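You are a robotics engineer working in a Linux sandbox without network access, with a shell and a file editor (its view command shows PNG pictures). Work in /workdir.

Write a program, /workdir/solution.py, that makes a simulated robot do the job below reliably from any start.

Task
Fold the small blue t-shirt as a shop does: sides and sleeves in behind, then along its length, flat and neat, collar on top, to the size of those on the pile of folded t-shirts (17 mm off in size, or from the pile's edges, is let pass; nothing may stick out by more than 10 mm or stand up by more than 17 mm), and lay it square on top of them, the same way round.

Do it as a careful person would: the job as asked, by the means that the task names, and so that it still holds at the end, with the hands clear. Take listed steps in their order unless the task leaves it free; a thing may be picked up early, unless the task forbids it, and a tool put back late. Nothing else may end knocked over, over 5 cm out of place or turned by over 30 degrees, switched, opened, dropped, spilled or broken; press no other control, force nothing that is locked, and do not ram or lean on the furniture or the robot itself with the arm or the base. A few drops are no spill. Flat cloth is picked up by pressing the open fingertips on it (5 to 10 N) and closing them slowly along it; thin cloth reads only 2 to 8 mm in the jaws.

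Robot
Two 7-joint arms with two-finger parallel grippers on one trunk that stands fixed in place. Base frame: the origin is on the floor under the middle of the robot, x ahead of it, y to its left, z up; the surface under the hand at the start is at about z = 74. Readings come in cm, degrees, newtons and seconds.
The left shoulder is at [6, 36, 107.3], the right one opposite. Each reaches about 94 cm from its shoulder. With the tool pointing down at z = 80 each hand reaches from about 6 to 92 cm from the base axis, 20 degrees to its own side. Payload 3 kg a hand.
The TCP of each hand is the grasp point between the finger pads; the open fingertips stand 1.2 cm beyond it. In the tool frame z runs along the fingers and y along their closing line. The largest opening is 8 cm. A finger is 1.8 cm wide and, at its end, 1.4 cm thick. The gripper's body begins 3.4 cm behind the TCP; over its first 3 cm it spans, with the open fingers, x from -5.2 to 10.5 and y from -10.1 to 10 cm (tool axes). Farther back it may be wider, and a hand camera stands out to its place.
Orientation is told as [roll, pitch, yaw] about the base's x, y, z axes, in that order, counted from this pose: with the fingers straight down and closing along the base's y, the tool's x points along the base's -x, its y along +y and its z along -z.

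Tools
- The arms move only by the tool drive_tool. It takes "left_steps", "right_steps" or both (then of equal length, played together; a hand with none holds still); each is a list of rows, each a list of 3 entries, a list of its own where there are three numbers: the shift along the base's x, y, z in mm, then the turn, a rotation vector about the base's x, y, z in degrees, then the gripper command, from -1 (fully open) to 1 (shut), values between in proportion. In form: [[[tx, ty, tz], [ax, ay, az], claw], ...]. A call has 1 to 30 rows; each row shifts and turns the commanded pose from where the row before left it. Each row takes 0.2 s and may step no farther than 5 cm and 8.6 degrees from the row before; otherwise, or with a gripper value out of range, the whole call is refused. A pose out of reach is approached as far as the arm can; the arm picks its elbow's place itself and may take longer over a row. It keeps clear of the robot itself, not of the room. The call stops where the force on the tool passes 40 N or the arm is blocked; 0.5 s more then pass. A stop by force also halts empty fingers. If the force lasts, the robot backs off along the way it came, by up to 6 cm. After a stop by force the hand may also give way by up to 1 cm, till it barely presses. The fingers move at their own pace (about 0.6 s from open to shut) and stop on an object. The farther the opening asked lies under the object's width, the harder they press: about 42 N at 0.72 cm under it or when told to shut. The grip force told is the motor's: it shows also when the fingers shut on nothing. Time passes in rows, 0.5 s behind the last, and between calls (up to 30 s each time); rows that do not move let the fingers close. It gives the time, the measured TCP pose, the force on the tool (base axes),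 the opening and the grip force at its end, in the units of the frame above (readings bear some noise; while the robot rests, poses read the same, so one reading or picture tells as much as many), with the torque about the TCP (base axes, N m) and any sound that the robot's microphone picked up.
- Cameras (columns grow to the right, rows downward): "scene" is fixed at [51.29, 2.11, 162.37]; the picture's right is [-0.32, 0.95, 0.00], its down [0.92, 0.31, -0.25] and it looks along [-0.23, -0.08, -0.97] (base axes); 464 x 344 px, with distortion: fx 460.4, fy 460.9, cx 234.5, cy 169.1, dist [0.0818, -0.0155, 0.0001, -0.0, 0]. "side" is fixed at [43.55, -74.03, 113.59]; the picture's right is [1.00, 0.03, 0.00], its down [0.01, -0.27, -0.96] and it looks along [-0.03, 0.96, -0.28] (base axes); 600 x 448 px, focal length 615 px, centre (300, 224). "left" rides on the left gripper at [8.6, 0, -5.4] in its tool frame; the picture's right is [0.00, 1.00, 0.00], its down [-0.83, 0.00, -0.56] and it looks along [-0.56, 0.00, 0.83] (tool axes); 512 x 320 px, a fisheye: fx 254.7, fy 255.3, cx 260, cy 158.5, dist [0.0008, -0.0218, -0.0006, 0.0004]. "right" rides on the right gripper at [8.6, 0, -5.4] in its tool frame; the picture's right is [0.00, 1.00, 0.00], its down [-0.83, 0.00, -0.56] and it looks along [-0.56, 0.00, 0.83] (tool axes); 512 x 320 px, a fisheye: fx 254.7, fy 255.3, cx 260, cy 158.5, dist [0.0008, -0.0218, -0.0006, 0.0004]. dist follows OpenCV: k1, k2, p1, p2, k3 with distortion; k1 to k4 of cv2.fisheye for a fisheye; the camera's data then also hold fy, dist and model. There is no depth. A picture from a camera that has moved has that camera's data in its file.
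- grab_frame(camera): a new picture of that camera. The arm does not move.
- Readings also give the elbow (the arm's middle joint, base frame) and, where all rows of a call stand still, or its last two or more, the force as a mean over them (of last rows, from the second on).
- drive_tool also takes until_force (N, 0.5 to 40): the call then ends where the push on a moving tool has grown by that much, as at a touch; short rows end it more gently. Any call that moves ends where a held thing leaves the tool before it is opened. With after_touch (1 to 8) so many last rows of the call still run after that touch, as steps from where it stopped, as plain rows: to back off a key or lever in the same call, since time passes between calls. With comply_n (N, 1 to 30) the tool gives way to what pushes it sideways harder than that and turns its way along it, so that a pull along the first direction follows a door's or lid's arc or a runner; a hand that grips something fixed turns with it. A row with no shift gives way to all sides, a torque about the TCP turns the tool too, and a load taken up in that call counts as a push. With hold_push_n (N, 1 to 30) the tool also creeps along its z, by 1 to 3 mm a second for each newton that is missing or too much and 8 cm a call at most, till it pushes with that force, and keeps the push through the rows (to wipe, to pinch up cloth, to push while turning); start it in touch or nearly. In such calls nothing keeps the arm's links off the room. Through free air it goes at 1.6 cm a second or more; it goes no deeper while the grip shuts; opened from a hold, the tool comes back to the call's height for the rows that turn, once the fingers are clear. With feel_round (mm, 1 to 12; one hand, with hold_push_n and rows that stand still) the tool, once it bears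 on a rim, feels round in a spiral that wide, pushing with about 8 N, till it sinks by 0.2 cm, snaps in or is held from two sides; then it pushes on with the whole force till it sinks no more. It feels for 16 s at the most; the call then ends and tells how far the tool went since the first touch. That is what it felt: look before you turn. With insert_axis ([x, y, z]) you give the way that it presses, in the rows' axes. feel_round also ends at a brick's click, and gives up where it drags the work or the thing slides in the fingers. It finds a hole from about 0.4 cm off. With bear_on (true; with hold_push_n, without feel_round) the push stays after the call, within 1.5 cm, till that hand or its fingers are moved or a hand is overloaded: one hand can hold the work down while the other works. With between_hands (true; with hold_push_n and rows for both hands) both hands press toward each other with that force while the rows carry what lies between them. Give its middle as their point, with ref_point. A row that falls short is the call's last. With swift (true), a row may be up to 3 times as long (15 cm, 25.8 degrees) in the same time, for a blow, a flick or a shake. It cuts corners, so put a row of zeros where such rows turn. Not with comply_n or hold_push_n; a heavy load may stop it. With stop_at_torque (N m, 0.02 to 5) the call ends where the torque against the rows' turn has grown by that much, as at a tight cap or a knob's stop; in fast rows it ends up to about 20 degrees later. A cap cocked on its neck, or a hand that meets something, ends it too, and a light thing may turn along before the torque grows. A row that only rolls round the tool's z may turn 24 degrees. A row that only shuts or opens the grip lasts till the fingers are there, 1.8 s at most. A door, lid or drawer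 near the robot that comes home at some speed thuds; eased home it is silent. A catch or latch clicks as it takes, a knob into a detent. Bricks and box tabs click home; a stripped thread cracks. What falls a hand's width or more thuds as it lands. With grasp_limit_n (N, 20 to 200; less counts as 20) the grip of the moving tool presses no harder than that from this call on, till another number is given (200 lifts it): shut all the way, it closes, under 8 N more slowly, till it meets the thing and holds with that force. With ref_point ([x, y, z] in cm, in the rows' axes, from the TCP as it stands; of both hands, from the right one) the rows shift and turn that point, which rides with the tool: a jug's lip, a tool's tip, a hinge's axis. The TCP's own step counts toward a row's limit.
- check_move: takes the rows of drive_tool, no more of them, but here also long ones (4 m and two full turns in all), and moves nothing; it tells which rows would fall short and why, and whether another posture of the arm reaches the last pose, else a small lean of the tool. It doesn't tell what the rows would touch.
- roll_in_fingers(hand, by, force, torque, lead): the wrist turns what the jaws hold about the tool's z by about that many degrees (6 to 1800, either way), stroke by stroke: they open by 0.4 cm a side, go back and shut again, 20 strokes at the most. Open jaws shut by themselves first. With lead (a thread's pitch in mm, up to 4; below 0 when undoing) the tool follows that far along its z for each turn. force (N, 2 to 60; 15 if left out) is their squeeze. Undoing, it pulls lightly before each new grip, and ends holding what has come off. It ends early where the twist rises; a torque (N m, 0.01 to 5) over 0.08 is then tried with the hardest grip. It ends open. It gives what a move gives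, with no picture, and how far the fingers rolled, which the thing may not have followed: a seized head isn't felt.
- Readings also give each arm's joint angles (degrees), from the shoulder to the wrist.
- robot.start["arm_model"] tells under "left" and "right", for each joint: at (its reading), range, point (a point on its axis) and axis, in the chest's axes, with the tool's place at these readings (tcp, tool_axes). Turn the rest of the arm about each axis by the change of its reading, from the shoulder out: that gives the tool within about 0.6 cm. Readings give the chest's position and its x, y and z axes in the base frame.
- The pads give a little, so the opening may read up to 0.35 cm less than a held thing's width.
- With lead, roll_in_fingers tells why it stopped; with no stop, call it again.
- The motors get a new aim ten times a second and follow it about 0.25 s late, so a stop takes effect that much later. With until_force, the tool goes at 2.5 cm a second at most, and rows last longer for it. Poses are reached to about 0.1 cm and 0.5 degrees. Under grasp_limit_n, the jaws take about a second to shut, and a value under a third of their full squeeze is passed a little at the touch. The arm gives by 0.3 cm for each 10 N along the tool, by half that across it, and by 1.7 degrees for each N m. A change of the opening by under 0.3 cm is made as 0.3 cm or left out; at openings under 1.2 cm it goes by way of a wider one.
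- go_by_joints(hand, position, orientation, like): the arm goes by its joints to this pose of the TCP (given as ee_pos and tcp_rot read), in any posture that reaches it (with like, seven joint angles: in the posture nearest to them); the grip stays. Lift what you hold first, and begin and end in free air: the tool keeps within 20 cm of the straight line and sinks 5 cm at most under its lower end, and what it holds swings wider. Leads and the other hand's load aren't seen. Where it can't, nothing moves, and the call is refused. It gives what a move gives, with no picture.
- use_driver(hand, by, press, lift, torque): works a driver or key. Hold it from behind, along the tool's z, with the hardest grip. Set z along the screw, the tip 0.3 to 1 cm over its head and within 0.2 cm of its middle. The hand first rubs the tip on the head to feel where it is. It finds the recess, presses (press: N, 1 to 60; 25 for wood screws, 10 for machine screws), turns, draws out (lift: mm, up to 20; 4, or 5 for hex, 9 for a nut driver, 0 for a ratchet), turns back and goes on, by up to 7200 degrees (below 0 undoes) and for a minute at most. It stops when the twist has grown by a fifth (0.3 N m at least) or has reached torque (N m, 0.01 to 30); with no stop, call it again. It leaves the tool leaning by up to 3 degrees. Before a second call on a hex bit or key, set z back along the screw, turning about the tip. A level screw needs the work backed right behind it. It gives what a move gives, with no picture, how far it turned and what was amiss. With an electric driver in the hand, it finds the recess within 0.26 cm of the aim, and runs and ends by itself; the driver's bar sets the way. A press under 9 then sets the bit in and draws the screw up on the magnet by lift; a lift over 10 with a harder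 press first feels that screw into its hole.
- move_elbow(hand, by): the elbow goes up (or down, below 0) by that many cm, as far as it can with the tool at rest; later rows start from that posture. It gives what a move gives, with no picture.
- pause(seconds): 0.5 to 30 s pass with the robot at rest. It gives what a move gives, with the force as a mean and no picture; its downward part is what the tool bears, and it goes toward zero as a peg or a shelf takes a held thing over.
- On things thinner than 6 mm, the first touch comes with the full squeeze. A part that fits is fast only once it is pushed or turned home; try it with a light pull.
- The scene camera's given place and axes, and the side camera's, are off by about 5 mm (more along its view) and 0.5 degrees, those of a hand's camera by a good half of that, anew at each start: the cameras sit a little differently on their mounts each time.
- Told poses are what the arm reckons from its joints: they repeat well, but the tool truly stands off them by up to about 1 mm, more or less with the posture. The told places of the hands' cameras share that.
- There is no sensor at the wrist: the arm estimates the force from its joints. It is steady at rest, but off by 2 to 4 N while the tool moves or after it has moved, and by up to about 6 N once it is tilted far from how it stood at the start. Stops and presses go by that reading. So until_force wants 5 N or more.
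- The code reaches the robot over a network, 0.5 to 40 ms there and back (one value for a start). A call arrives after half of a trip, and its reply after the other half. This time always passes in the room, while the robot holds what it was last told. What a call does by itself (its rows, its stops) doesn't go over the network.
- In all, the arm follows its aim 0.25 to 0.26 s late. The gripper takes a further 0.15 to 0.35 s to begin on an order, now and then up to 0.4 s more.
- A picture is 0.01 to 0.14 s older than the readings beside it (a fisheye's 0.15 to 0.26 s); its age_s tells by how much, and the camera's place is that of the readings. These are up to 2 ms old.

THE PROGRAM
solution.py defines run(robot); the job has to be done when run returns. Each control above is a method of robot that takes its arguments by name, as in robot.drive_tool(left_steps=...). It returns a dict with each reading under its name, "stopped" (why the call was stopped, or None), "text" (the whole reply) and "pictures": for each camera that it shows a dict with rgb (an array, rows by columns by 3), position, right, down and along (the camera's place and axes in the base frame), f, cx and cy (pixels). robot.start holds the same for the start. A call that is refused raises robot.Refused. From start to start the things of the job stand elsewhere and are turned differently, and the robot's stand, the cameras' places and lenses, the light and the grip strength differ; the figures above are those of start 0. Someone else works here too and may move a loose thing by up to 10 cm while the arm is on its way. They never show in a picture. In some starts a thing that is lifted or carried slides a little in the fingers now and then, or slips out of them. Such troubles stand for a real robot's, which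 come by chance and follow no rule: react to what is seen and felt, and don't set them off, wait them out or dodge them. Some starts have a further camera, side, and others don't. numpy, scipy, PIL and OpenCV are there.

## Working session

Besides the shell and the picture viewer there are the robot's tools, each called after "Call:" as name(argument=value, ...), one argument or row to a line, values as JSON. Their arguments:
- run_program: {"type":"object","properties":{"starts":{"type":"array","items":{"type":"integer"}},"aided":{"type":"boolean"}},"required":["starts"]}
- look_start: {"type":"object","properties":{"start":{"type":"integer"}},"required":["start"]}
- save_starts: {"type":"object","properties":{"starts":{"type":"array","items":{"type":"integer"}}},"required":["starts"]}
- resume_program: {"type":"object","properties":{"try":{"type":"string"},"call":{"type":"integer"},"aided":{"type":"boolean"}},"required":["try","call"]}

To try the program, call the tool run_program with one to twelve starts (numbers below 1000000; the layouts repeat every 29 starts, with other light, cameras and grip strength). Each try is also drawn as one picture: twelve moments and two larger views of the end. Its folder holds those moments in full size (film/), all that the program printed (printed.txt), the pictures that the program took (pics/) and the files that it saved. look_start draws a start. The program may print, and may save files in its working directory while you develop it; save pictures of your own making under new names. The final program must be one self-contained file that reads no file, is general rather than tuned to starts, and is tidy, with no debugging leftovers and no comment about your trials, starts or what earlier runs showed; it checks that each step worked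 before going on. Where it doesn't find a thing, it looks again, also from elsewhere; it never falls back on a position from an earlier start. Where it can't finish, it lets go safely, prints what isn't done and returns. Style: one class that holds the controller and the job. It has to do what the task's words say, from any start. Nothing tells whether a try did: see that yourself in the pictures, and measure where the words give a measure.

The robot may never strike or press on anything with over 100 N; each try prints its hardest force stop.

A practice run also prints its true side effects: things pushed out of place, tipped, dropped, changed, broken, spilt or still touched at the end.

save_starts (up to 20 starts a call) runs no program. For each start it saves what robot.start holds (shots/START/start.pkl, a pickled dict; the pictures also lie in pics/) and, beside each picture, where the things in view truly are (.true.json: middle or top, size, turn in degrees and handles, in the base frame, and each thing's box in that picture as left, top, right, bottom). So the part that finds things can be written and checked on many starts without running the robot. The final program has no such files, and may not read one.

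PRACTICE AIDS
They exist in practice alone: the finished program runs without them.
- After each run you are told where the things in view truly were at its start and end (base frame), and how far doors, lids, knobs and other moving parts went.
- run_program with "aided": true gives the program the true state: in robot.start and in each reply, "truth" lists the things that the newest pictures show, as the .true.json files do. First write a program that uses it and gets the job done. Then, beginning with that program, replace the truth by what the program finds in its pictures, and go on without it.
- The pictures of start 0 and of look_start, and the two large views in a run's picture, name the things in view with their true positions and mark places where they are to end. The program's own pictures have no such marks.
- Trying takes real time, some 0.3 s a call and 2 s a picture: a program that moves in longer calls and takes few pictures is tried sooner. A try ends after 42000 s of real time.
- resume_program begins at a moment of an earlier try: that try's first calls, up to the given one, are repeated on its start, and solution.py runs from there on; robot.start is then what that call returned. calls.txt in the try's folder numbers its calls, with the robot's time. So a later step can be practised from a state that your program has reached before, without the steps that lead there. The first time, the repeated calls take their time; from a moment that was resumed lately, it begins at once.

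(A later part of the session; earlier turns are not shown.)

View /tmp/m.png

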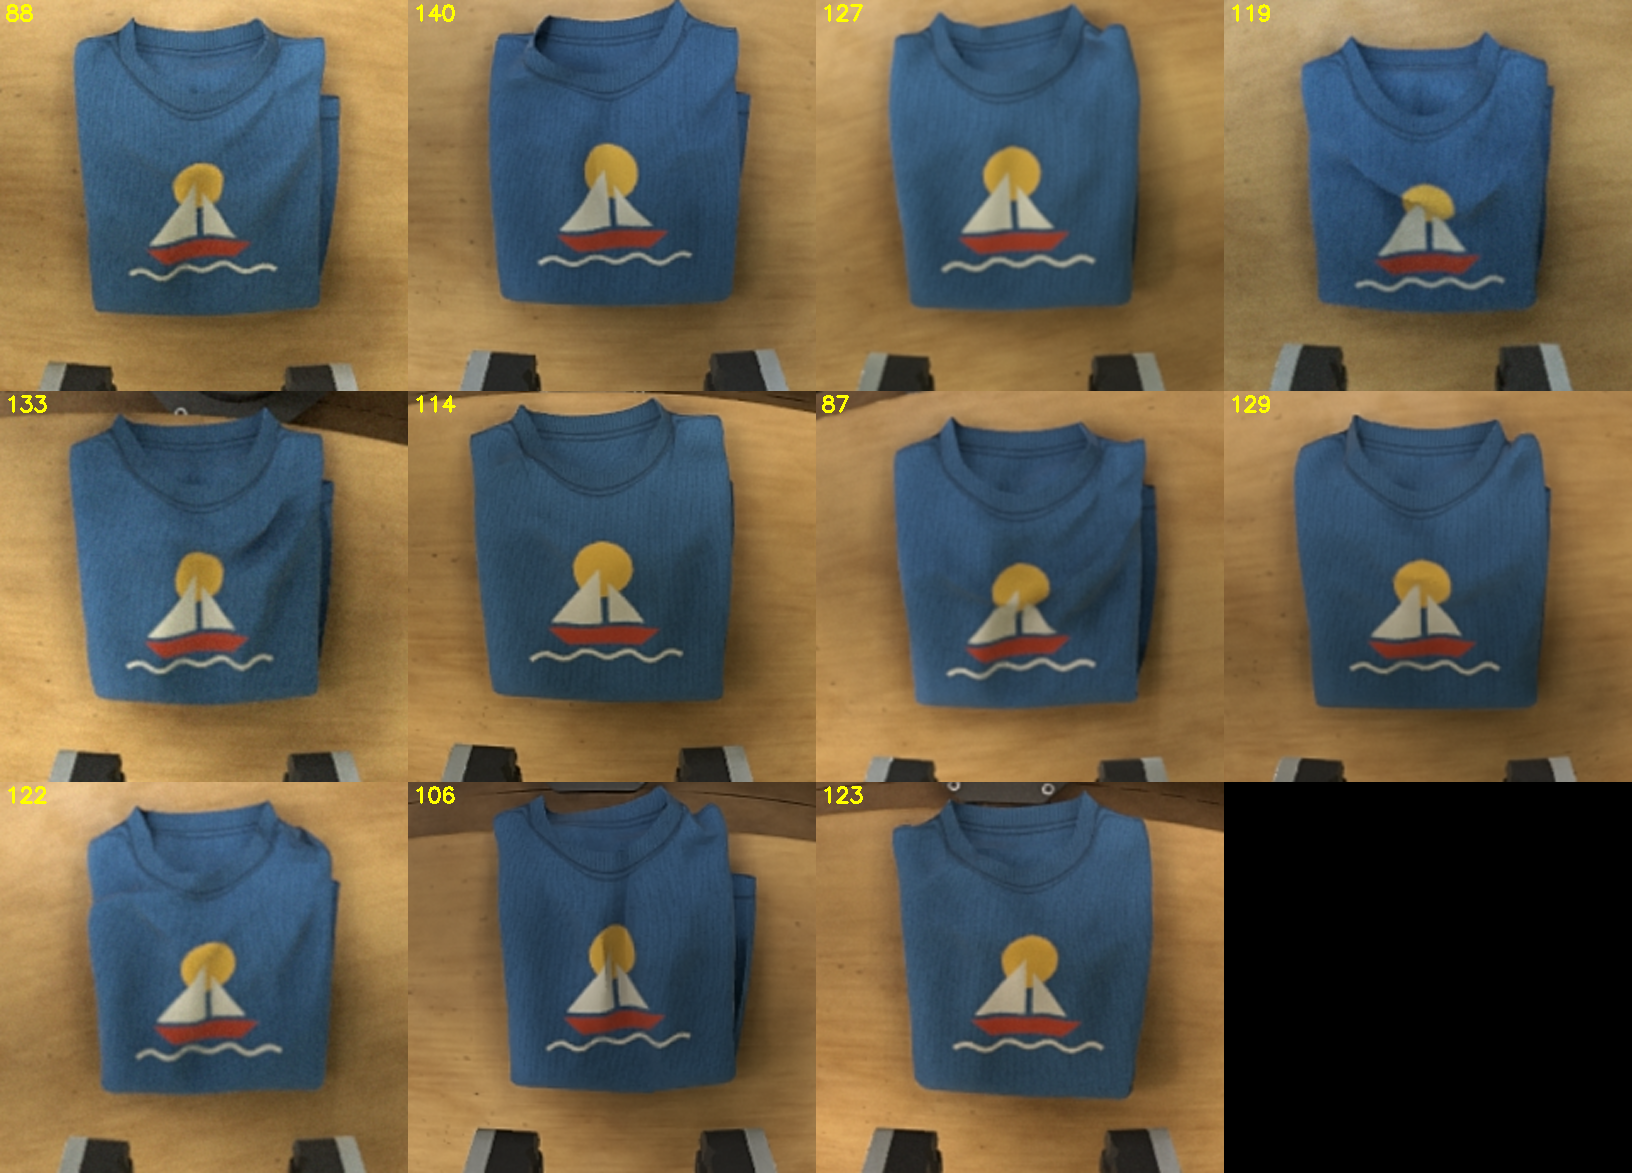

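```bash
cd /workdir; ls; sed -n 1,330p src.py
```

```text
dev
pics
runs
shots
solution.py
src.py
start0
"""Fold a t-shirt as a shop does and lay it on the pile of folded ones.

The shirt lies face down. Both hands fold each side in, then the collar half over the
hem half, which brings the front to the top. The packet is turned round on the table,
and the right hand draws it up onto the pile by a corner of its fold.

Lengths are in cm and angles in degrees. A frame is (x, y, heading) on the table; its own
coordinates are (along, across), with "along" pointing toward the collar. A pose is
(x, y, z, yaw, lean toward x, lean toward y, opening).
"""
from contextlib import suppress

import cv2
import numpy as np
from scipy.interpolate import CubicHermiteSpline
from scipy.ndimage import map_coordinates
from scipy.optimize import least_squares
from scipy.spatial.transform import Rotation


class ShirtFolder:
    HANDS = ("left", "right")
    SIDE = {"left": 1, "right": -1}
    OTHER = {"left": "right", "right": "left"}
    SHOULDER = {"left": np.array([6.0, 36.0, 107.3]), "right": np.array([6.0, -36.0, 107.3])}
    WRIST_RANGE = (24.0, 69.0)
    FINGERTIP = 1.2
    TRIES = 4

    # Half of the shirt's outline, from the middle of the hem to the middle of the neck.
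    HALF_OUTLINE = np.array([(0, 0), (0, 16.65), (26.2, 16.65), (24.8, 20.45), (33.8, 26.05),
                             (39.35, 16.75), (40.85, 13.45), (43.3, 7.2), (44.9, 5.45),
                             (43.5, 2.8), (43.15, 0)])
    LENGTH = 44.9

    # The top view that all pictures are mapped to.
    CELL = 0.2
    GRID_X = np.arange(8, 116, CELL, dtype=np.float32)
    GRID_Y = np.arange(-85, 75, CELL, dtype=np.float32)

    # Side fold grips: along, across, skew of the closing line, bite, allowance for the fold's roundness.
    # The hem end is folded a little narrower, so that the collar half covers it.
    SLEEVE = (34.0, 25.9, 10, 3.3, 1.5)
    HEM = (1.8, 16.65, 0, 3.0, -0.15)
    # Length fold grips, on the shoulders: across, bite, allowance, height at which they let go.
    COLLAR = (7.5, 4.6, 0.9, 2.2)
    # A packet drawn by its corner trails like a cart whose axle is this far behind the grip.
    TRAIL = 18.0
    # The corner is carried this high over the pile, so that the packet does not shove the top shirt.
    PULL_HEIGHT = 10.0
    PULL_SLOPE = 1.2
    LEAST_BEND = 0
    # The pile's rim holds the lower half back: the packet turns left by this angle and its halves shift by this much.
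    PULL_TURN = 2.0
    PULL_SHEAR = 0.9
    # What the job lets pass in size and place.
    TOLERANCE = 1.7

    class Trouble(Exception):
        """The job cannot be finished."""

    class Mishap(Trouble):
        """A step went wrong and may be tried again."""

    def __init__(self, robot):
        self.robot = robot
        self.state = robot.start
        self.table = 74.0
        self.rise = 4.0
        self.shirt = self.pile = self.packet = None
        self.length = self.width = self.size = self.front = None
        self.folded = set()
        self.bare = np.zeros((len(self.GRID_X), len(self.GRID_Y)), bool)
        self.camera_shift = {hand: self.camera_offset(hand) for hand in self.HANDS}
        self.aim = {hand: np.array([0, 0, 0, 0, 0, 0, self.state[hand + "_opening"]], float) for hand in self.HANDS}
        self.sent = {}
        for hand in self.HANDS:
            self.resync(hand)

    # ------------------------------------------------------------------ geometry

    @staticmethod
    def heading(angle):
        return np.array([np.cos(np.radians(angle)), np.sin(np.radians(angle))])

    @staticmethod
    def bearing(vector):
        return np.degrees(np.arctan2(vector[1], vector[0]))

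    def to_base(self, frame, local):
        c, s = self.heading(frame[2])
        return np.asarray(local) @ np.array([[c, s], [-s, c]]) + frame[:2]

    def to_local(self, frame, points):
        c, s = self.heading(frame[2])
        return (np.asarray(points)[..., :2] - frame[:2]) @ np.array([[c, -s], [s, c]])

    def moved(self, frame, along, across, turn=0):
        return np.append(self.to_base(frame, (along, across)), frame[2] + turn)

    @staticmethod
    def trace(corners):
        return np.vstack([np.linspace(a, b, 12) for a, b in zip(corners, corners[1:])])

    def rectangle(self, margin=0.0):
        corners = np.array([(1, 1), (1, -1), (-1, -1), (-1, 1), (1, 1)])
        return self.trace(corners * (self.length / 2 + margin, self.width / 2 + margin))

    def clearance(self, frame, outline):
        """The least distance of an outline from the pile."""
        local = np.abs(self.to_local(self.pile, self.to_base(frame, outline))) - (self.length / 2, self.width / 2)
        return np.linalg.norm(np.maximum(local, 0), axis=1).min()

    def floor_at(self, point):
        """The height above the table of what a shirt would lie on at a point."""
        over_pile = self.length is not None and self.clearance(np.append(point, 0), np.zeros((1, 2))) == 0
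        return self.rise if over_pile else 0.0

    @staticmethod
    def alike(frame, other):
        return np.linalg.norm((frame - other)[:2]) < 1.5 and abs(frame[2] - other[2]) < 5

    def span(self, hand, frame, along, across):
        """The level distance of a point of the frame from a shoulder."""
        return np.linalg.norm(self.to_base(frame, (along, across)) - self.SHOULDER[hand][:2])

    # -------------------------------------------------------------------- motion

    def pose(self, point, height, yaw, opening, lean=(0, 0)):
        """The fingertips this high above a point of the table."""
        return np.array([*point, self.table + self.FINGERTIP + height, yaw, *lean, opening], float)

    @staticmethod
    def changed(pose, shift=(0, 0), up=0.0, opening=None):
        return np.array([*(pose[:2] + shift), pose[2] + up, *pose[3:6], pose[6] if opening is None else opening])

    @staticmethod
    def attitude(yaw, lean):
        return Rotation.from_rotvec((lean[1], -lean[0], 0), degrees=True) * Rotation.from_euler("z", yaw, degrees=True)

    def stretch(self, hand, pose):
        """The distance of the wrist from the shoulder."""
        outward = self.heading(self.bearing(pose[:2] - self.SHOULDER[hand][:2]))
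        wrist = pose[:3] + self.attitude(pose[3], pose[4:6]).apply((0, 0, 20.7)) - 8.8 * np.append(outward, 0)
        return np.linalg.norm(wrist - self.SHOULDER[hand])

    def command(self, hand, pose):
        """The TCP's place and attitude for a pose; the hand leans where the arm would be too straight or too bent."""
        stretch, (least, most) = self.stretch(hand, pose), self.WRIST_RANGE
        outward, ahead = self.heading(self.bearing(pose[:2] - self.SHOULDER[hand][:2])), self.heading(pose[3])
        share = outward @ ahead
        extra = (ahead * np.clip(3.6 * max(stretch - most, 0) * share / (share ** 2 + 0.08), -15, 15)
                 - outward * np.clip(3 * (least - stretch), 0, 15))
        cosine, sine = self.heading(np.linalg.norm(extra))
        return pose[:3] + (0, 0, 0.9 * sine + self.FINGERTIP * (cosine - 1)), self.attitude(pose[3], pose[4:6] + extra)

    def place_of(self, hand):
        return np.array(self.state[hand + "_ee_pos"], float)

    def resync(self, hand):
        """Take the measured pose as the commanded one."""
        attitude = Rotation.from_euler("xyz", self.state[hand + "_tcp_rot"], degrees=True)
        down = attitude.apply((0, 0, -1))
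        lean = self.heading(self.bearing(down)) * np.degrees(np.arccos(min(-down[2], 1)))
        turn = (self.attitude(self.aim[hand][3], lean).inv() * attitude).as_rotvec(degrees=True)[2]
        self.aim[hand] = np.array([*self.place_of(hand), self.aim[hand][3] + turn, *lean, self.aim[hand][6]])
        self.sent[hand] = (self.place_of(hand), attitude)

    def rows_through(self, hand, poses):
        """Rows from the commanded pose through these; a turn too large for one row is made up in the next."""
        rows = []
        for pose in poses:
            (place, attitude), (last_place, last_attitude) = self.command(hand, pose), self.sent[hand]
            turn = (attitude * last_attitude.inv()).as_rotvec(degrees=True)
            turn *= 8.5 / max(np.linalg.norm(turn), 8.5)
            rows.append([(10 * (place - last_place)).tolist(), turn.tolist(), float(np.clip(1 - pose[6] / 4, -1, 1))])
            self.sent[hand] = (place, Rotation.from_rotvec(turn, degrees=True) * last_attitude)
        self.aim[hand] = poses[-1]
        return rows

    def fits_rows(self, hand, poses):
        commands = [self.command(hand, pose) for pose in poses]
        return all(np.linalg.norm(b[0] - a[0]) < 4.6 and (b[1] * a[1].inv()).magnitude() < np.radians(8)
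                   for a, b in zip(commands, commands[1:]))

    def plan(self, paths):
        """One pose a row for each hand, so that the hands pass their waypoints together."""
        steps = {hand: [self.aim[hand]] for hand in paths}
        for waypoints in zip(*paths.values()):
            ends = dict(zip(paths, waypoints))
            count = int(max(np.abs((end - steps[hand][-1])[:4] / (4.6, 4.6, 4.6, 8)).max() for hand, end in ends.items())) + 1
            while not all(self.fits_rows(hand, np.linspace(steps[hand][-1], end, count + 1)) for hand, end in ends.items()):
                count += 1
            for hand, end in ends.items():
                steps[hand].extend(np.linspace(steps[hand][-1], end, count + 1)[1:])
        return {hand: np.array(poses[1:]) for hand, poses in steps.items()}

    def drive(self, steps, **options):
        """One call of the robot; gives the reason if the hands did not get to its end."""
        self.state = self.robot.drive_tool(**{hand + "_steps": self.rows_through(hand, poses) for hand, poses in steps.items()}, **options)
        stopped = self.state["stopped"]
        if not stopped and any(np.linalg.norm(self.sent[hand][0] - self.place_of(hand)) > 1.5 for hand in steps):
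            stopped = "a hand fell short"
        if stopped:
            for hand in steps:
                self.resync(hand)
        return stopped

    def move(self, **paths):
        """Drive one hand or both through their waypoints; after a stop that is no bump, go on in shorter calls."""
        for batch in (30, 4, 4):
            steps = self.plan(paths)
            for first in range(0, len(next(iter(steps.values()))), batch):
                part = {hand: poses[first:first + batch] for hand, poses in steps.items()}
                stopped = self.drive(part)
                if stopped:
                    break
            if not stopped:
                return
            if "force" in stopped:
                break
            reached = np.argmin(sum(np.linalg.norm((poses - self.aim[hand])[:, :4], axis=1) for hand, poses in part.items()))
            paths = {hand: poses[first + reached:] for hand, poses in steps.items()}
            for hand in paths:
                self.raise_elbow(hand)
        raise self.Mishap(stopped)

    def travel(self, **goals):
        """Go to new poses above the things on the table; two hands pass each other on their own sides."""
        middle = np.mean([(self.aim[hand][1], goal[1]) for hand, goal in goals.items()])
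        paths = {}
        for hand, goal in goals.items():
            ways = np.array([self.aim[hand], goal])
            ways[:, 2] = np.maximum(ways[:, 2], self.table + 10)
            ways[:, 0] = np.maximum(ways[:, 0], 38)
            if len(goals) == 2:
                ways[:, 1] += self.SIDE[hand] * np.maximum(16 - self.SIDE[hand] * (ways[:, 1] - middle), 0)
            paths[hand] = [*ways, goal]
        self.move(**paths)
        for hand in goals:
            self.raise_elbow(hand)

    def raise_elbow(self, hand):
        """Bring an elbow that has drifted sideways back above the line from shoulder to hand."""
        line = np.append(self.SHOULDER[hand][:2], self.bearing(self.place_of(hand) - self.SHOULDER[hand]))
        along, across = self.to_local(line, self.state[hand + "_elbow"])
        if abs(across) > 9 and along > 5:
            self.state = self.robot.move_elbow(hand=hand, by=10)

    def feel(self, hand, point, expected):
        """The height of the surface at a point: where a hand that presses down sinks no further."""
        self.travel(**{hand: self.pose(point, expected - self.table + 2, self.aim[hand][3], 4.0)})
        for _ in range(2 * self.TRIES):
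            before = self.place_of(hand)[2]
            self.drive({hand: [self.aim[hand]] * 7}, hold_push_n=9)
            if before - self.place_of(hand)[2] < 0.08 and self.state[hand + "_contact_force"][2] > 5.5:
                break
        else:
            raise self.Trouble("no surface is felt")
        height = self.place_of(hand)[2] - self.FINGERTIP
        self.resync(hand)
        self.move(**{hand: [self.changed(self.aim[hand], up=8)]})
        self.resync(hand)
        return height

    def let_down(self):
        """Set down whatever the hands hold, open them and lift them clear."""
        for hand in self.HANDS:
            pose = self.aim[hand]
            if pose[6] == 0 and self.holds(hand):
                self.move(**{hand: [self.changed(pose, up=min(self.table + self.floor_at(pose[:2]) + 4 - pose[2], 0))]})
            if self.aim[hand][2] < self.table + 14 or pose[6] == 0:
                self.release([hand])

    # -------------------------------------------------------------------- vision

    def camera_offset(self, hand):
        """How far a hand's camera sits to the right of its told place, from the open fingers' mirror line."""
        picture = self.state["pictures"][hand]
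        grey = cv2.GaussianBlur(picture["rgb"].min(axis=2).astype(np.float32), (0, 0), 1.0)
        slope = cv2.Sobel(np.log(grey + 20), cv2.CV_32F, 1, 0)[235:280]
        told = float(self.project(picture, *self.place_of(hand))[0])
        arms, doubled = np.arange(85, 135), round(2 * told) + np.arange(-40, 41)
        scores = [-(slope[:, k // 2 - arms] * slope[:, k - k // 2 + arms]).sum() for k in doubled]
        return 0.048 * (told - doubled[np.argmax(scores)] / 2)

    def corrected(self, camera, picture):
        shift = self.camera_shift.get(camera, 0.0)
        return {**picture, "position": np.array(picture["position"]) + shift * np.array(picture["right"])}

    def look(self, *cameras):
        return [self.corrected(camera, self.robot.grab_frame(camera=camera)["pictures"][camera]) for camera in cameras]

    def viewpoint(self, hand, frame, floor, distance):
        """The pose within reach from which a hand's camera looks most steeply down on a frame's origin."""
        for lean in range(-12, 16, 3):
            pose = self.pose(frame[:2], floor - self.FINGERTIP, frame[2], 4.0, lean * self.heading(frame[2]))
            pose[:3] += self.attitude(pose[3], pose[4:6]).apply((8.6 - 0.48 * distance, 0, 0.88 * distance - 5.4))
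            if self.stretch(hand, pose) < self.WRIST_RANGE[1]:
                break
        return pose

    @staticmethod
    def project(picture, x, y, z):
        """Pixel coordinates of base-frame points; -1 where the camera cannot see them."""
        offset = [v - np.float32(p) for v, p in zip((x, y, z), picture["position"])]
        a, b, depth = (sum(v * np.float32(c) for v, c in zip(offset, picture[axis]))
                       for axis in ("right", "down", "along"))
        k = [float(v) for v in picture.get("dist", np.zeros(5))]
        if picture.get("model") == "fisheye":
            radius = np.hypot(a, b) + 1e-6
            angle = np.arctan2(radius, depth)
            t = angle * angle
            scale = angle * (1 + t * (k[0] + t * (k[1] + t * (k[2] + t * k[3])))) / radius
            seen = angle < 1.0
        else:
            front = np.maximum(depth, 1)
            t = np.minimum((a * a + b * b) / (front * front), 1)
            scale = (1 + t * (k[0] + t * (k[1] + t * k[4]))) / front
            seen = (depth > 1) & (t < 0.8)
        column = picture["f"] * a * scale + picture["cx"]
        row = picture.get("fy", picture["f"]) * b * scale + picture["cy"]
        return np.where(seen, column, -1).astype(np.float32), row.astype(np.float32)

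    def top_view(self, picture, colour, height):
        """Two masks on a plane at that height above the table: what has the colour, and the table round it."""
        r, g, b = cv2.split(cv2.GaussianBlur(picture["rgb"].astype(np.float32), (0, 0), 0.7))
        total = r + g + b + 15
        cool, red = (b - r) / total, (r - 2 * g + b) / total - 0.09
        around = cool < -0.1
```

```bash
cd /workdir; sed -n 330,620p src.py
```

```text
        around = cool < -0.1
        if colour == "blue":
            sure = (cool > 0.12) & (b > 1.1 * g)
            score = np.where(cv2.dilate(sure.astype(np.uint8), np.ones((5, 5))) > 0, cool, np.minimum(cool, -0.02))
        elif colour == "red":
            score, around = red, around & (red < -0.05)
        else:
            warm = (r - g) / total
            score = np.minimum(warm - 0.65 * np.percentile(np.append(warm[around & (red < -0.05)], 0.1), 70), -0.1 - cool)
        maps = self.project(picture, self.GRID_X[:, None], self.GRID_Y[None, :], np.float32(self.table + height))
        found = cv2.remap(score.astype(np.float32), *maps, cv2.INTER_LINEAR, borderValue=-1) > 0
        found = cv2.morphologyEx(found.astype(np.uint8), cv2.MORPH_OPEN, cv2.getStructuringElement(cv2.MORPH_CROSS, (3, 3)))
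        return found > 0, cv2.remap(around.astype(np.uint8), *maps, cv2.INTER_NEAREST) > 0

    def map_table(self, pictures):
        """Add what the pictures show of the table top."""
        for picture in pictures:
            seen = self.top_view(picture, "wood", 0)[0] | self.top_view(picture, "blue", 0)[0]
            self.bare |= cv2.morphologyEx(seen.astype(np.uint8), cv2.MORPH_OPEN, np.ones((9, 9))) > 0

    def on_table(self, points):
        cells = (points - (self.GRID_X[0], self.GRID_Y[0])) / self.CELL
        return map_coordinates(self.bare.view(np.uint8), cells.T, order=0) > 0

    def cells(self, mask):
        return np.column_stack([self.GRID_X[rows], self.GRID_Y[columns]]).astype(float)

    def edge_points(self, view):
        """Points where the cloth borders on the table or the pile, and not on a finger."""
        cloth, around = (mask.astype(np.uint8) for mask in view)
        rim = cv2.morphologyEx(cloth, cv2.MORPH_GRADIENT, cv2.getStructuringElement(cv2.MORPH_CROSS, (3, 3)))
        return self.cells((rim > 0) & (cv2.dilate(around, np.ones((7, 7), np.uint8)) > 0))

    def shirt_views(self, pictures):
        return [self.top_view(picture, "blue", 0.2 + 0.15 * len(self.folded)) for picture in pictures]

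    def shape(self):
        """Signed distances from the shirt's outline as far as it is folded, on a 1 mm grid."""
        outline = np.vstack([self.HALF_OUTLINE, self.HALF_OUTLINE[::-1] * (1, -1)])
        mask = np.zeros((1000, 1000), np.uint8)
        cv2.fillPoly(mask, [np.round((outline[:, ::-1] * 10 + (500, 200)) * 16).astype(np.int32)], 1, shift=4)
        for hand in self.folded:
            mask[:, self.SIDE[hand] * (np.arange(1000) - 500) > self.width * 5] = 0
        return (cv2.distanceTransform(1 - mask, cv2.DIST_L2, 5) - cv2.distanceTransform(mask, cv2.DIST_L2, 5)) / 10

    @staticmethod
    def outside(shape, local):
        return map_coordinates(shape, (local * 10 + (200, 500)).T, order=1, mode="nearest")

    def search(self, views):
        """The frame in which the shirt best covers the cloth that the views show."""
        shape = self.shape()
        score = np.clip(sum(cloth.astype(np.float32) - around for cloth, around in views), -1, 1)
        score = cv2.copyMakeBorder(score[::5, ::5], 36, 36, 36, 36, cv2.BORDER_CONSTANT, value=0)
        offsets = np.stack(np.meshgrid(np.arange(-36, 37), np.arange(-36, 37), indexing="ij"), -1).reshape(-1, 2)
        best = (150, None)
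        for angle in range(-90, 91, 5):
            local = self.to_local(np.array([0, 0, angle]), offsets) + (self.LENGTH / 2, 0)
            stamp = (self.outside(shape, local) < 0).astype(np.float32).reshape(73, 73)
            _, value, _, (column, row) = cv2.minMaxLoc(cv2.matchTemplate(score, stamp, cv2.TM_CCORR))
            if value > best[0]:
                best = (value, self.moved(np.array([self.GRID_X[0] + row, self.GRID_Y[0] + column, angle]), -self.LENGTH / 2, 0))
        return best[1]

    def fit(self, points, frame):
        """Refine the shirt's frame on edge points; also gives the share of them that lie on its outline."""
        if len(points) < 100:
            return frame, 0.0
        shape, points = self.shape(), points[::max(1, len(points) // 800)]
        for scale in (1.5, 0.3):
            frame = least_squares(lambda f: self.outside(shape, self.to_local(f, points)), frame, loss="cauchy",
                                  f_scale=scale, max_nfev=25).x
        return frame, float(np.mean(np.abs(self.outside(shape, self.to_local(frame, points))) < 1.4))

    def nudge(self, points, site):
        """The shirt's frame, shifted so that it fits best round one site."""
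        shape = self.shape()
        points = points[np.linalg.norm(points - site, axis=1) < 8]
        points = points[np.abs(self.outside(shape, self.to_local(self.shirt, points))) < 2]
        if len(points) < 40:
            return self.shirt
        shift = least_squares(lambda d: np.append(self.outside(shape, self.to_local(self.shirt, points - d)), d), (0.01, 0.01),
                              loss="cauchy", f_scale=0.3, diff_step=0.1).x
        return self.shirt + np.append(shift, 0)

    @staticmethod
    def line(along, across):
        """Robust straight line across = offset + slope * along."""
        return least_squares(lambda p: p[0] + p[1] * along - across, (np.median(across), 0), loss="cauchy", f_scale=0.2).x

    def square_up(self, points, frame, start, end):
        """Centre a frame between the two folded sides; gives it with the width at both ends."""
        local = self.to_local(frame, points)
        local = local[(local[:, 0] > start + 2) & (local[:, 0] < end - 4) & (np.abs(local[:, 1]) > 5) & (np.abs(local[:, 1]) < 14)]
        sides = [local[local[:, 1] * side > 0] for side in (1, -1)]
        if min(len(side) for side in sides) < 30:
            raise self.Mishap("the folded sides are not seen")
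        left, right = (self.line(*side.T) for side in sides)
        offset, slope = (left + right) / 2
        return self.moved(frame, 0, offset, np.degrees(np.arctan(slope))), [(left - right) @ (1, along) for along in (start, end)]

    def contour(self, picture, colour, height):
        """The outer border of the largest patch of that colour."""
        cloth = cv2.morphologyEx(self.top_view(picture, colour, height)[0].astype(np.uint8), cv2.MORPH_CLOSE, np.ones((7, 7)))
        border = max(cv2.findContours(cloth, cv2.RETR_EXTERNAL, cv2.CHAIN_APPROX_NONE)[0], key=cv2.contourArea, default=None)
        if border is None or cv2.contourArea(border) * self.CELL ** 2 < 100:
            return None
        return np.column_stack([self.GRID_X[border[:, 0, 1]], self.GRID_Y[border[:, 0, 0]]]).astype(float)

    def box(self, points, heading):
        """Frame (middle, heading of the collar) and size (length, width) of a folded shirt."""
        middle, _, angle = cv2.minAreaRect(points.astype(np.float32))
        frame = np.array([*middle, angle + 90 * round((heading - angle) / 90)])
        frame, widths = self.square_up(points, frame, -10.5, 11.5)
        along, across = self.to_local(frame, points).T
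        fold = np.median(along[(np.abs(across) < 6) & (along < 0)])
        collar = np.mean([along[(across * side > 0) & (along > 0)].max() for side in (1, -1)])
        return self.moved(frame, (fold + collar) / 2, 0), np.array([collar - fold, np.mean(widths)]) + self.CELL

    def collar_heading(self, points):
        """The heading of a folded shirt's end with the neck opening."""
        middle, size, angle = cv2.minAreaRect(points.astype(np.float32))
        frame = np.array([*middle, angle + (90 if size[0] < size[1] else 0)])
        along, across = self.to_local(frame, points).T
        centre, horns = along[np.abs(across) < 1.5], along[np.abs(np.abs(across) - 5) < 1.5]
        if min(len(centre), len(horns)) == 0:
            return 0.0
        turned = horns.max() - centre.max() < centre.min() - horns.min()
        return (frame[2] + 180 * turned + 100) % 360 - 100

    # ------------------------------------------------------------------- finding

    def look_round(self):
        """Pictures of the whole table, first from the fixed cameras and then from each hand in three places."""
        yield self.look(*(camera for camera in self.robot.start["pictures"]))
        for x, y in ((55, 18), (50, 45), (72, 25)):
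            self.travel(**{hand: self.viewpoint(hand, np.array([x, y * side, 0.0]), 0, 42) for hand, side in self.SIDE.items()})
            yield self.look(*self.HANDS)

    def locate_shirt(self, views=None):
        """Find the shirt anywhere on the table."""
        views = views or []
        for pictures in self.look_round():
            views += self.shirt_views(pictures)
            self.shirt = self.search(views)
            if self.shirt is not None:
                return
        raise self.Trouble("the blue shirt is not seen")

    def view_shirt(self, far):
        """Views of the shirt from above by both hands, and its edge points in them."""
        self.travel(**{hand: self.viewpoint(hand, self.moved(self.shirt, 31 if hand == far else 16, 16 * side), 0, 36)
                       for hand, side in self.SIDE.items()})
        pictures = self.look(*self.HANDS)
        self.map_table(pictures)
        views = self.shirt_views(pictures)
        return views, np.vstack([self.edge_points(view) for view in views])

    def inspect_shirt(self, far):
        """Measure the shirt's frame, searching for it anew if it is not where it was."""
        for _ in range(self.TRIES):
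            views, points = self.view_shirt(far)
            frame, match = self.fit(points, self.shirt)
            if match > 0.7:
                self.shirt = frame
                return
            self.locate_shirt(views)
        raise self.Trouble("the shirt does not lie in the expected shape")

    def measure_folded(self, frame, colour, floor):
        """Frame and size of a folded shirt near a frame, from above by the right hand; also gives the picture."""
        for _ in range(self.TRIES):
            facing = frame - (0, 0, 180 * round(frame[2] / 180))
            self.travel(right=self.viewpoint("right", facing, floor + 1, 33))
            picture, = self.look("right")
            self.map_table([picture])
            points = self.contour(picture, colour, floor + 1)
            middle = self.sighting(colour, floor + 1) if points is None else cv2.minAreaRect(points.astype(np.float32))[0]
            if points is None or np.linalg.norm(middle - frame[:2]) > 4:
                frame = np.append(middle, frame[2])
                continue
            found, size = self.box(points, frame[2])
            if colour == "red" or size[1] > size[0] + 1:
                found, size = self.box(points, self.collar_heading(points))
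            return found, size, picture
        raise self.Trouble(f"the folded {colour} shirt cannot be measured")

    def sighting(self, colour, height):
        """Roughly where a folded shirt lies."""
        for pictures in self.look_round():
            borders = [border for border in (self.contour(picture, colour, height) for picture in pictures) if border is not None]
            if borders:
                return np.median([border.mean(axis=0) for border in borders], axis=0)
        raise self.Trouble(f"the folded {colour} shirt is not seen")

    def measure_pile(self):
        """Gives the pile's size; its rounded rim makes it look about a centimetre smaller than it is."""
        self.pile, size, _ = self.measure_folded(self.pile, "red", self.rise - 2)
        return size + 1.2

    def measure_packet(self):
        self.packet, self.size, picture = self.measure_folded(self.packet, "blue", self.floor_at(self.packet[:2]))
        return picture

    def beyond_packet(self, points):
        """How far points lie outside the packet's rectangle."""
        return (np.abs(self.to_local(self.packet, points)) - self.size / 2).max(axis=1)

    # --------------------------------------------------------------------- cloth

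    def slide(self, frame, goals, sites, height):
        """Press open fingertips on the cloth at each hand's site and slide it through the goal frames."""
        def at(where, hand, above):
            along, across, yaw = sites[hand]
            return self.pose(self.to_base(where, (along, across)), height + above, where[2] + yaw, 8.0)

        self.travel(**{hand: at(frame, hand, 7) for hand in sites})
        path = []
        for begin, end in zip([frame] + goals, goals):
            count = int(max(np.linalg.norm((end - begin)[:2]) / 3, abs(end[2] - begin[2]) / 7.5)) + 1
            path += list(np.linspace(begin, end, count + 1)[1:])
        self.move(**{hand: [at(frame, hand, above) for above in (2.5, 1.2, 0.6, 0.3, 0.1, 0, 0)]
                     + [at(where, hand, 0) for where in path] + [at(path[-1], hand, above) for above in (0, 3.5, 8)] for hand in sites})

    def edge_grip(self, point, outward, bite, yaw, lean=3):
        """The pose for pinching an edge: the outer finger, a little the lower one, comes down just beside it."""
        return self.pose(point + self.heading(outward) * (0.35 - bite / 2), 0, yaw, bite, -lean * self.heading(outward))

    def pinch(self, grips, height):
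        """Press the open fingertips down and sweep the edge in against the inner finger."""
        self.move(**{hand: [self.changed(grip, up=height + above) for above in (5, 2.3, 1.2, 0.7, 0.4, 0.2, 0)]
                     for hand, grip in grips.items()})
        paths = {}
        for hand, grip in grips.items():
            bite, inward = grip[6], self.heading(self.bearing(grip[4:6]))
            paths[hand] = [self.changed(grip, inward * share * bite / 2, height, opening)
                           for share, opening in ((0.1, 0.75 * bite), (0.4, 0.5 * bite), (0.7, 1.1), (1, 1.1), (1, 0))]
        self.move(**paths)

    def holds(self, hand):
        return self.state[hand + "_opening"] > 0.12

    def release(self, hands):
        self.move(**{hand: [self.changed(self.aim[hand], up=up, opening=3.0) for up in (0.4, 0.6, 1, 3, 9)] for hand in hands})

    def grasp(self, sight, hands, height):
        """Pinch where sight() gives grips for the free hands; a hand that misses looks and tries again, a little lower."""
        free = list(hands)
        for attempt in range(self.TRIES):
            grips = sight(free)
            self.pinch({hand: grips[hand] for hand in free}, height - 0.07 * attempt)
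            free = [hand for hand in hands if not self.holds(hand) or self.state[hand + "_grasp_force"] < 2.5]
            if not free:
                return
            self.release(free)
        raise self.Mishap("the cloth cannot be pinched")

    def turn_over(self, axis, creases, heights, twists):
        """Swing the held edge over the crease in half an ellipse; if it slips out on the way up, lay it back."""
        paths = {hand: [] for hand in self.HANDS}
        for hand in self.HANDS:
            local = self.to_local(self.shirt, self.aim[hand])
            radius = local[axis] - creases[hand]
            for share in np.linspace(0, 1, 15):
                local[axis] = creases[hand] + radius * np.cos(np.pi * share)
                height = 0.88 * abs(radius) * np.sin(np.pi * share) + 0.3 + (heights[hand] - 0.3) * share
                paths[hand].append(self.pose(self.to_base(self.shirt, local), height, self.aim[hand][3] + twists[hand] * share, 0))
        for first, last in ((1, 2), (3, 7)):
            self.move(**{hand: path[first:last + 1] for hand, path in paths.items()})
            if not all(self.holds(hand) for hand in self.HANDS):
                self.move(**{hand: path[last::-1] for hand, path in paths.items()})
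                self.let_go({hand: self.bearing(path[0] - path[-1]) for hand, path in paths.items()})
                raise self.Mishap("the cloth slipped out")
        self.move(**{hand: path[8:] for hand, path in paths.items()})

    def let_go(self, onward, sweep=4.2):
        """Open with the rear finger at rest, tip the held edge over with it, and rise."""
        steps = [(0.5, 0, 1.5), *((ahead, 0, 3) for ahead in np.arange(1.3, sweep - 0.5, 0.95)),
                 (sweep, 0.3, 3), (sweep + 0.6, 3, 3), (sweep - 1.5, 7, 3)]
        self.move(**{hand: [self.changed(self.aim[hand], ahead * self.heading(angle), up, opening) for ahead, up, opening in steps]
                     for hand, angle in onward.items()})

    # ------------------------------------------------------------------- folding

    def survey(self):
        """Find the shirt and the pile, and feel the heights of the table and the pile."""
        self.map_table([self.corrected(hand, self.robot.start["pictures"][hand]) for hand in self.HANDS])
        self.locate_shirt()
        self.pile = np.append(self.sighting("red", self.rise), 0)
        self.inspect_shirt("right")
```

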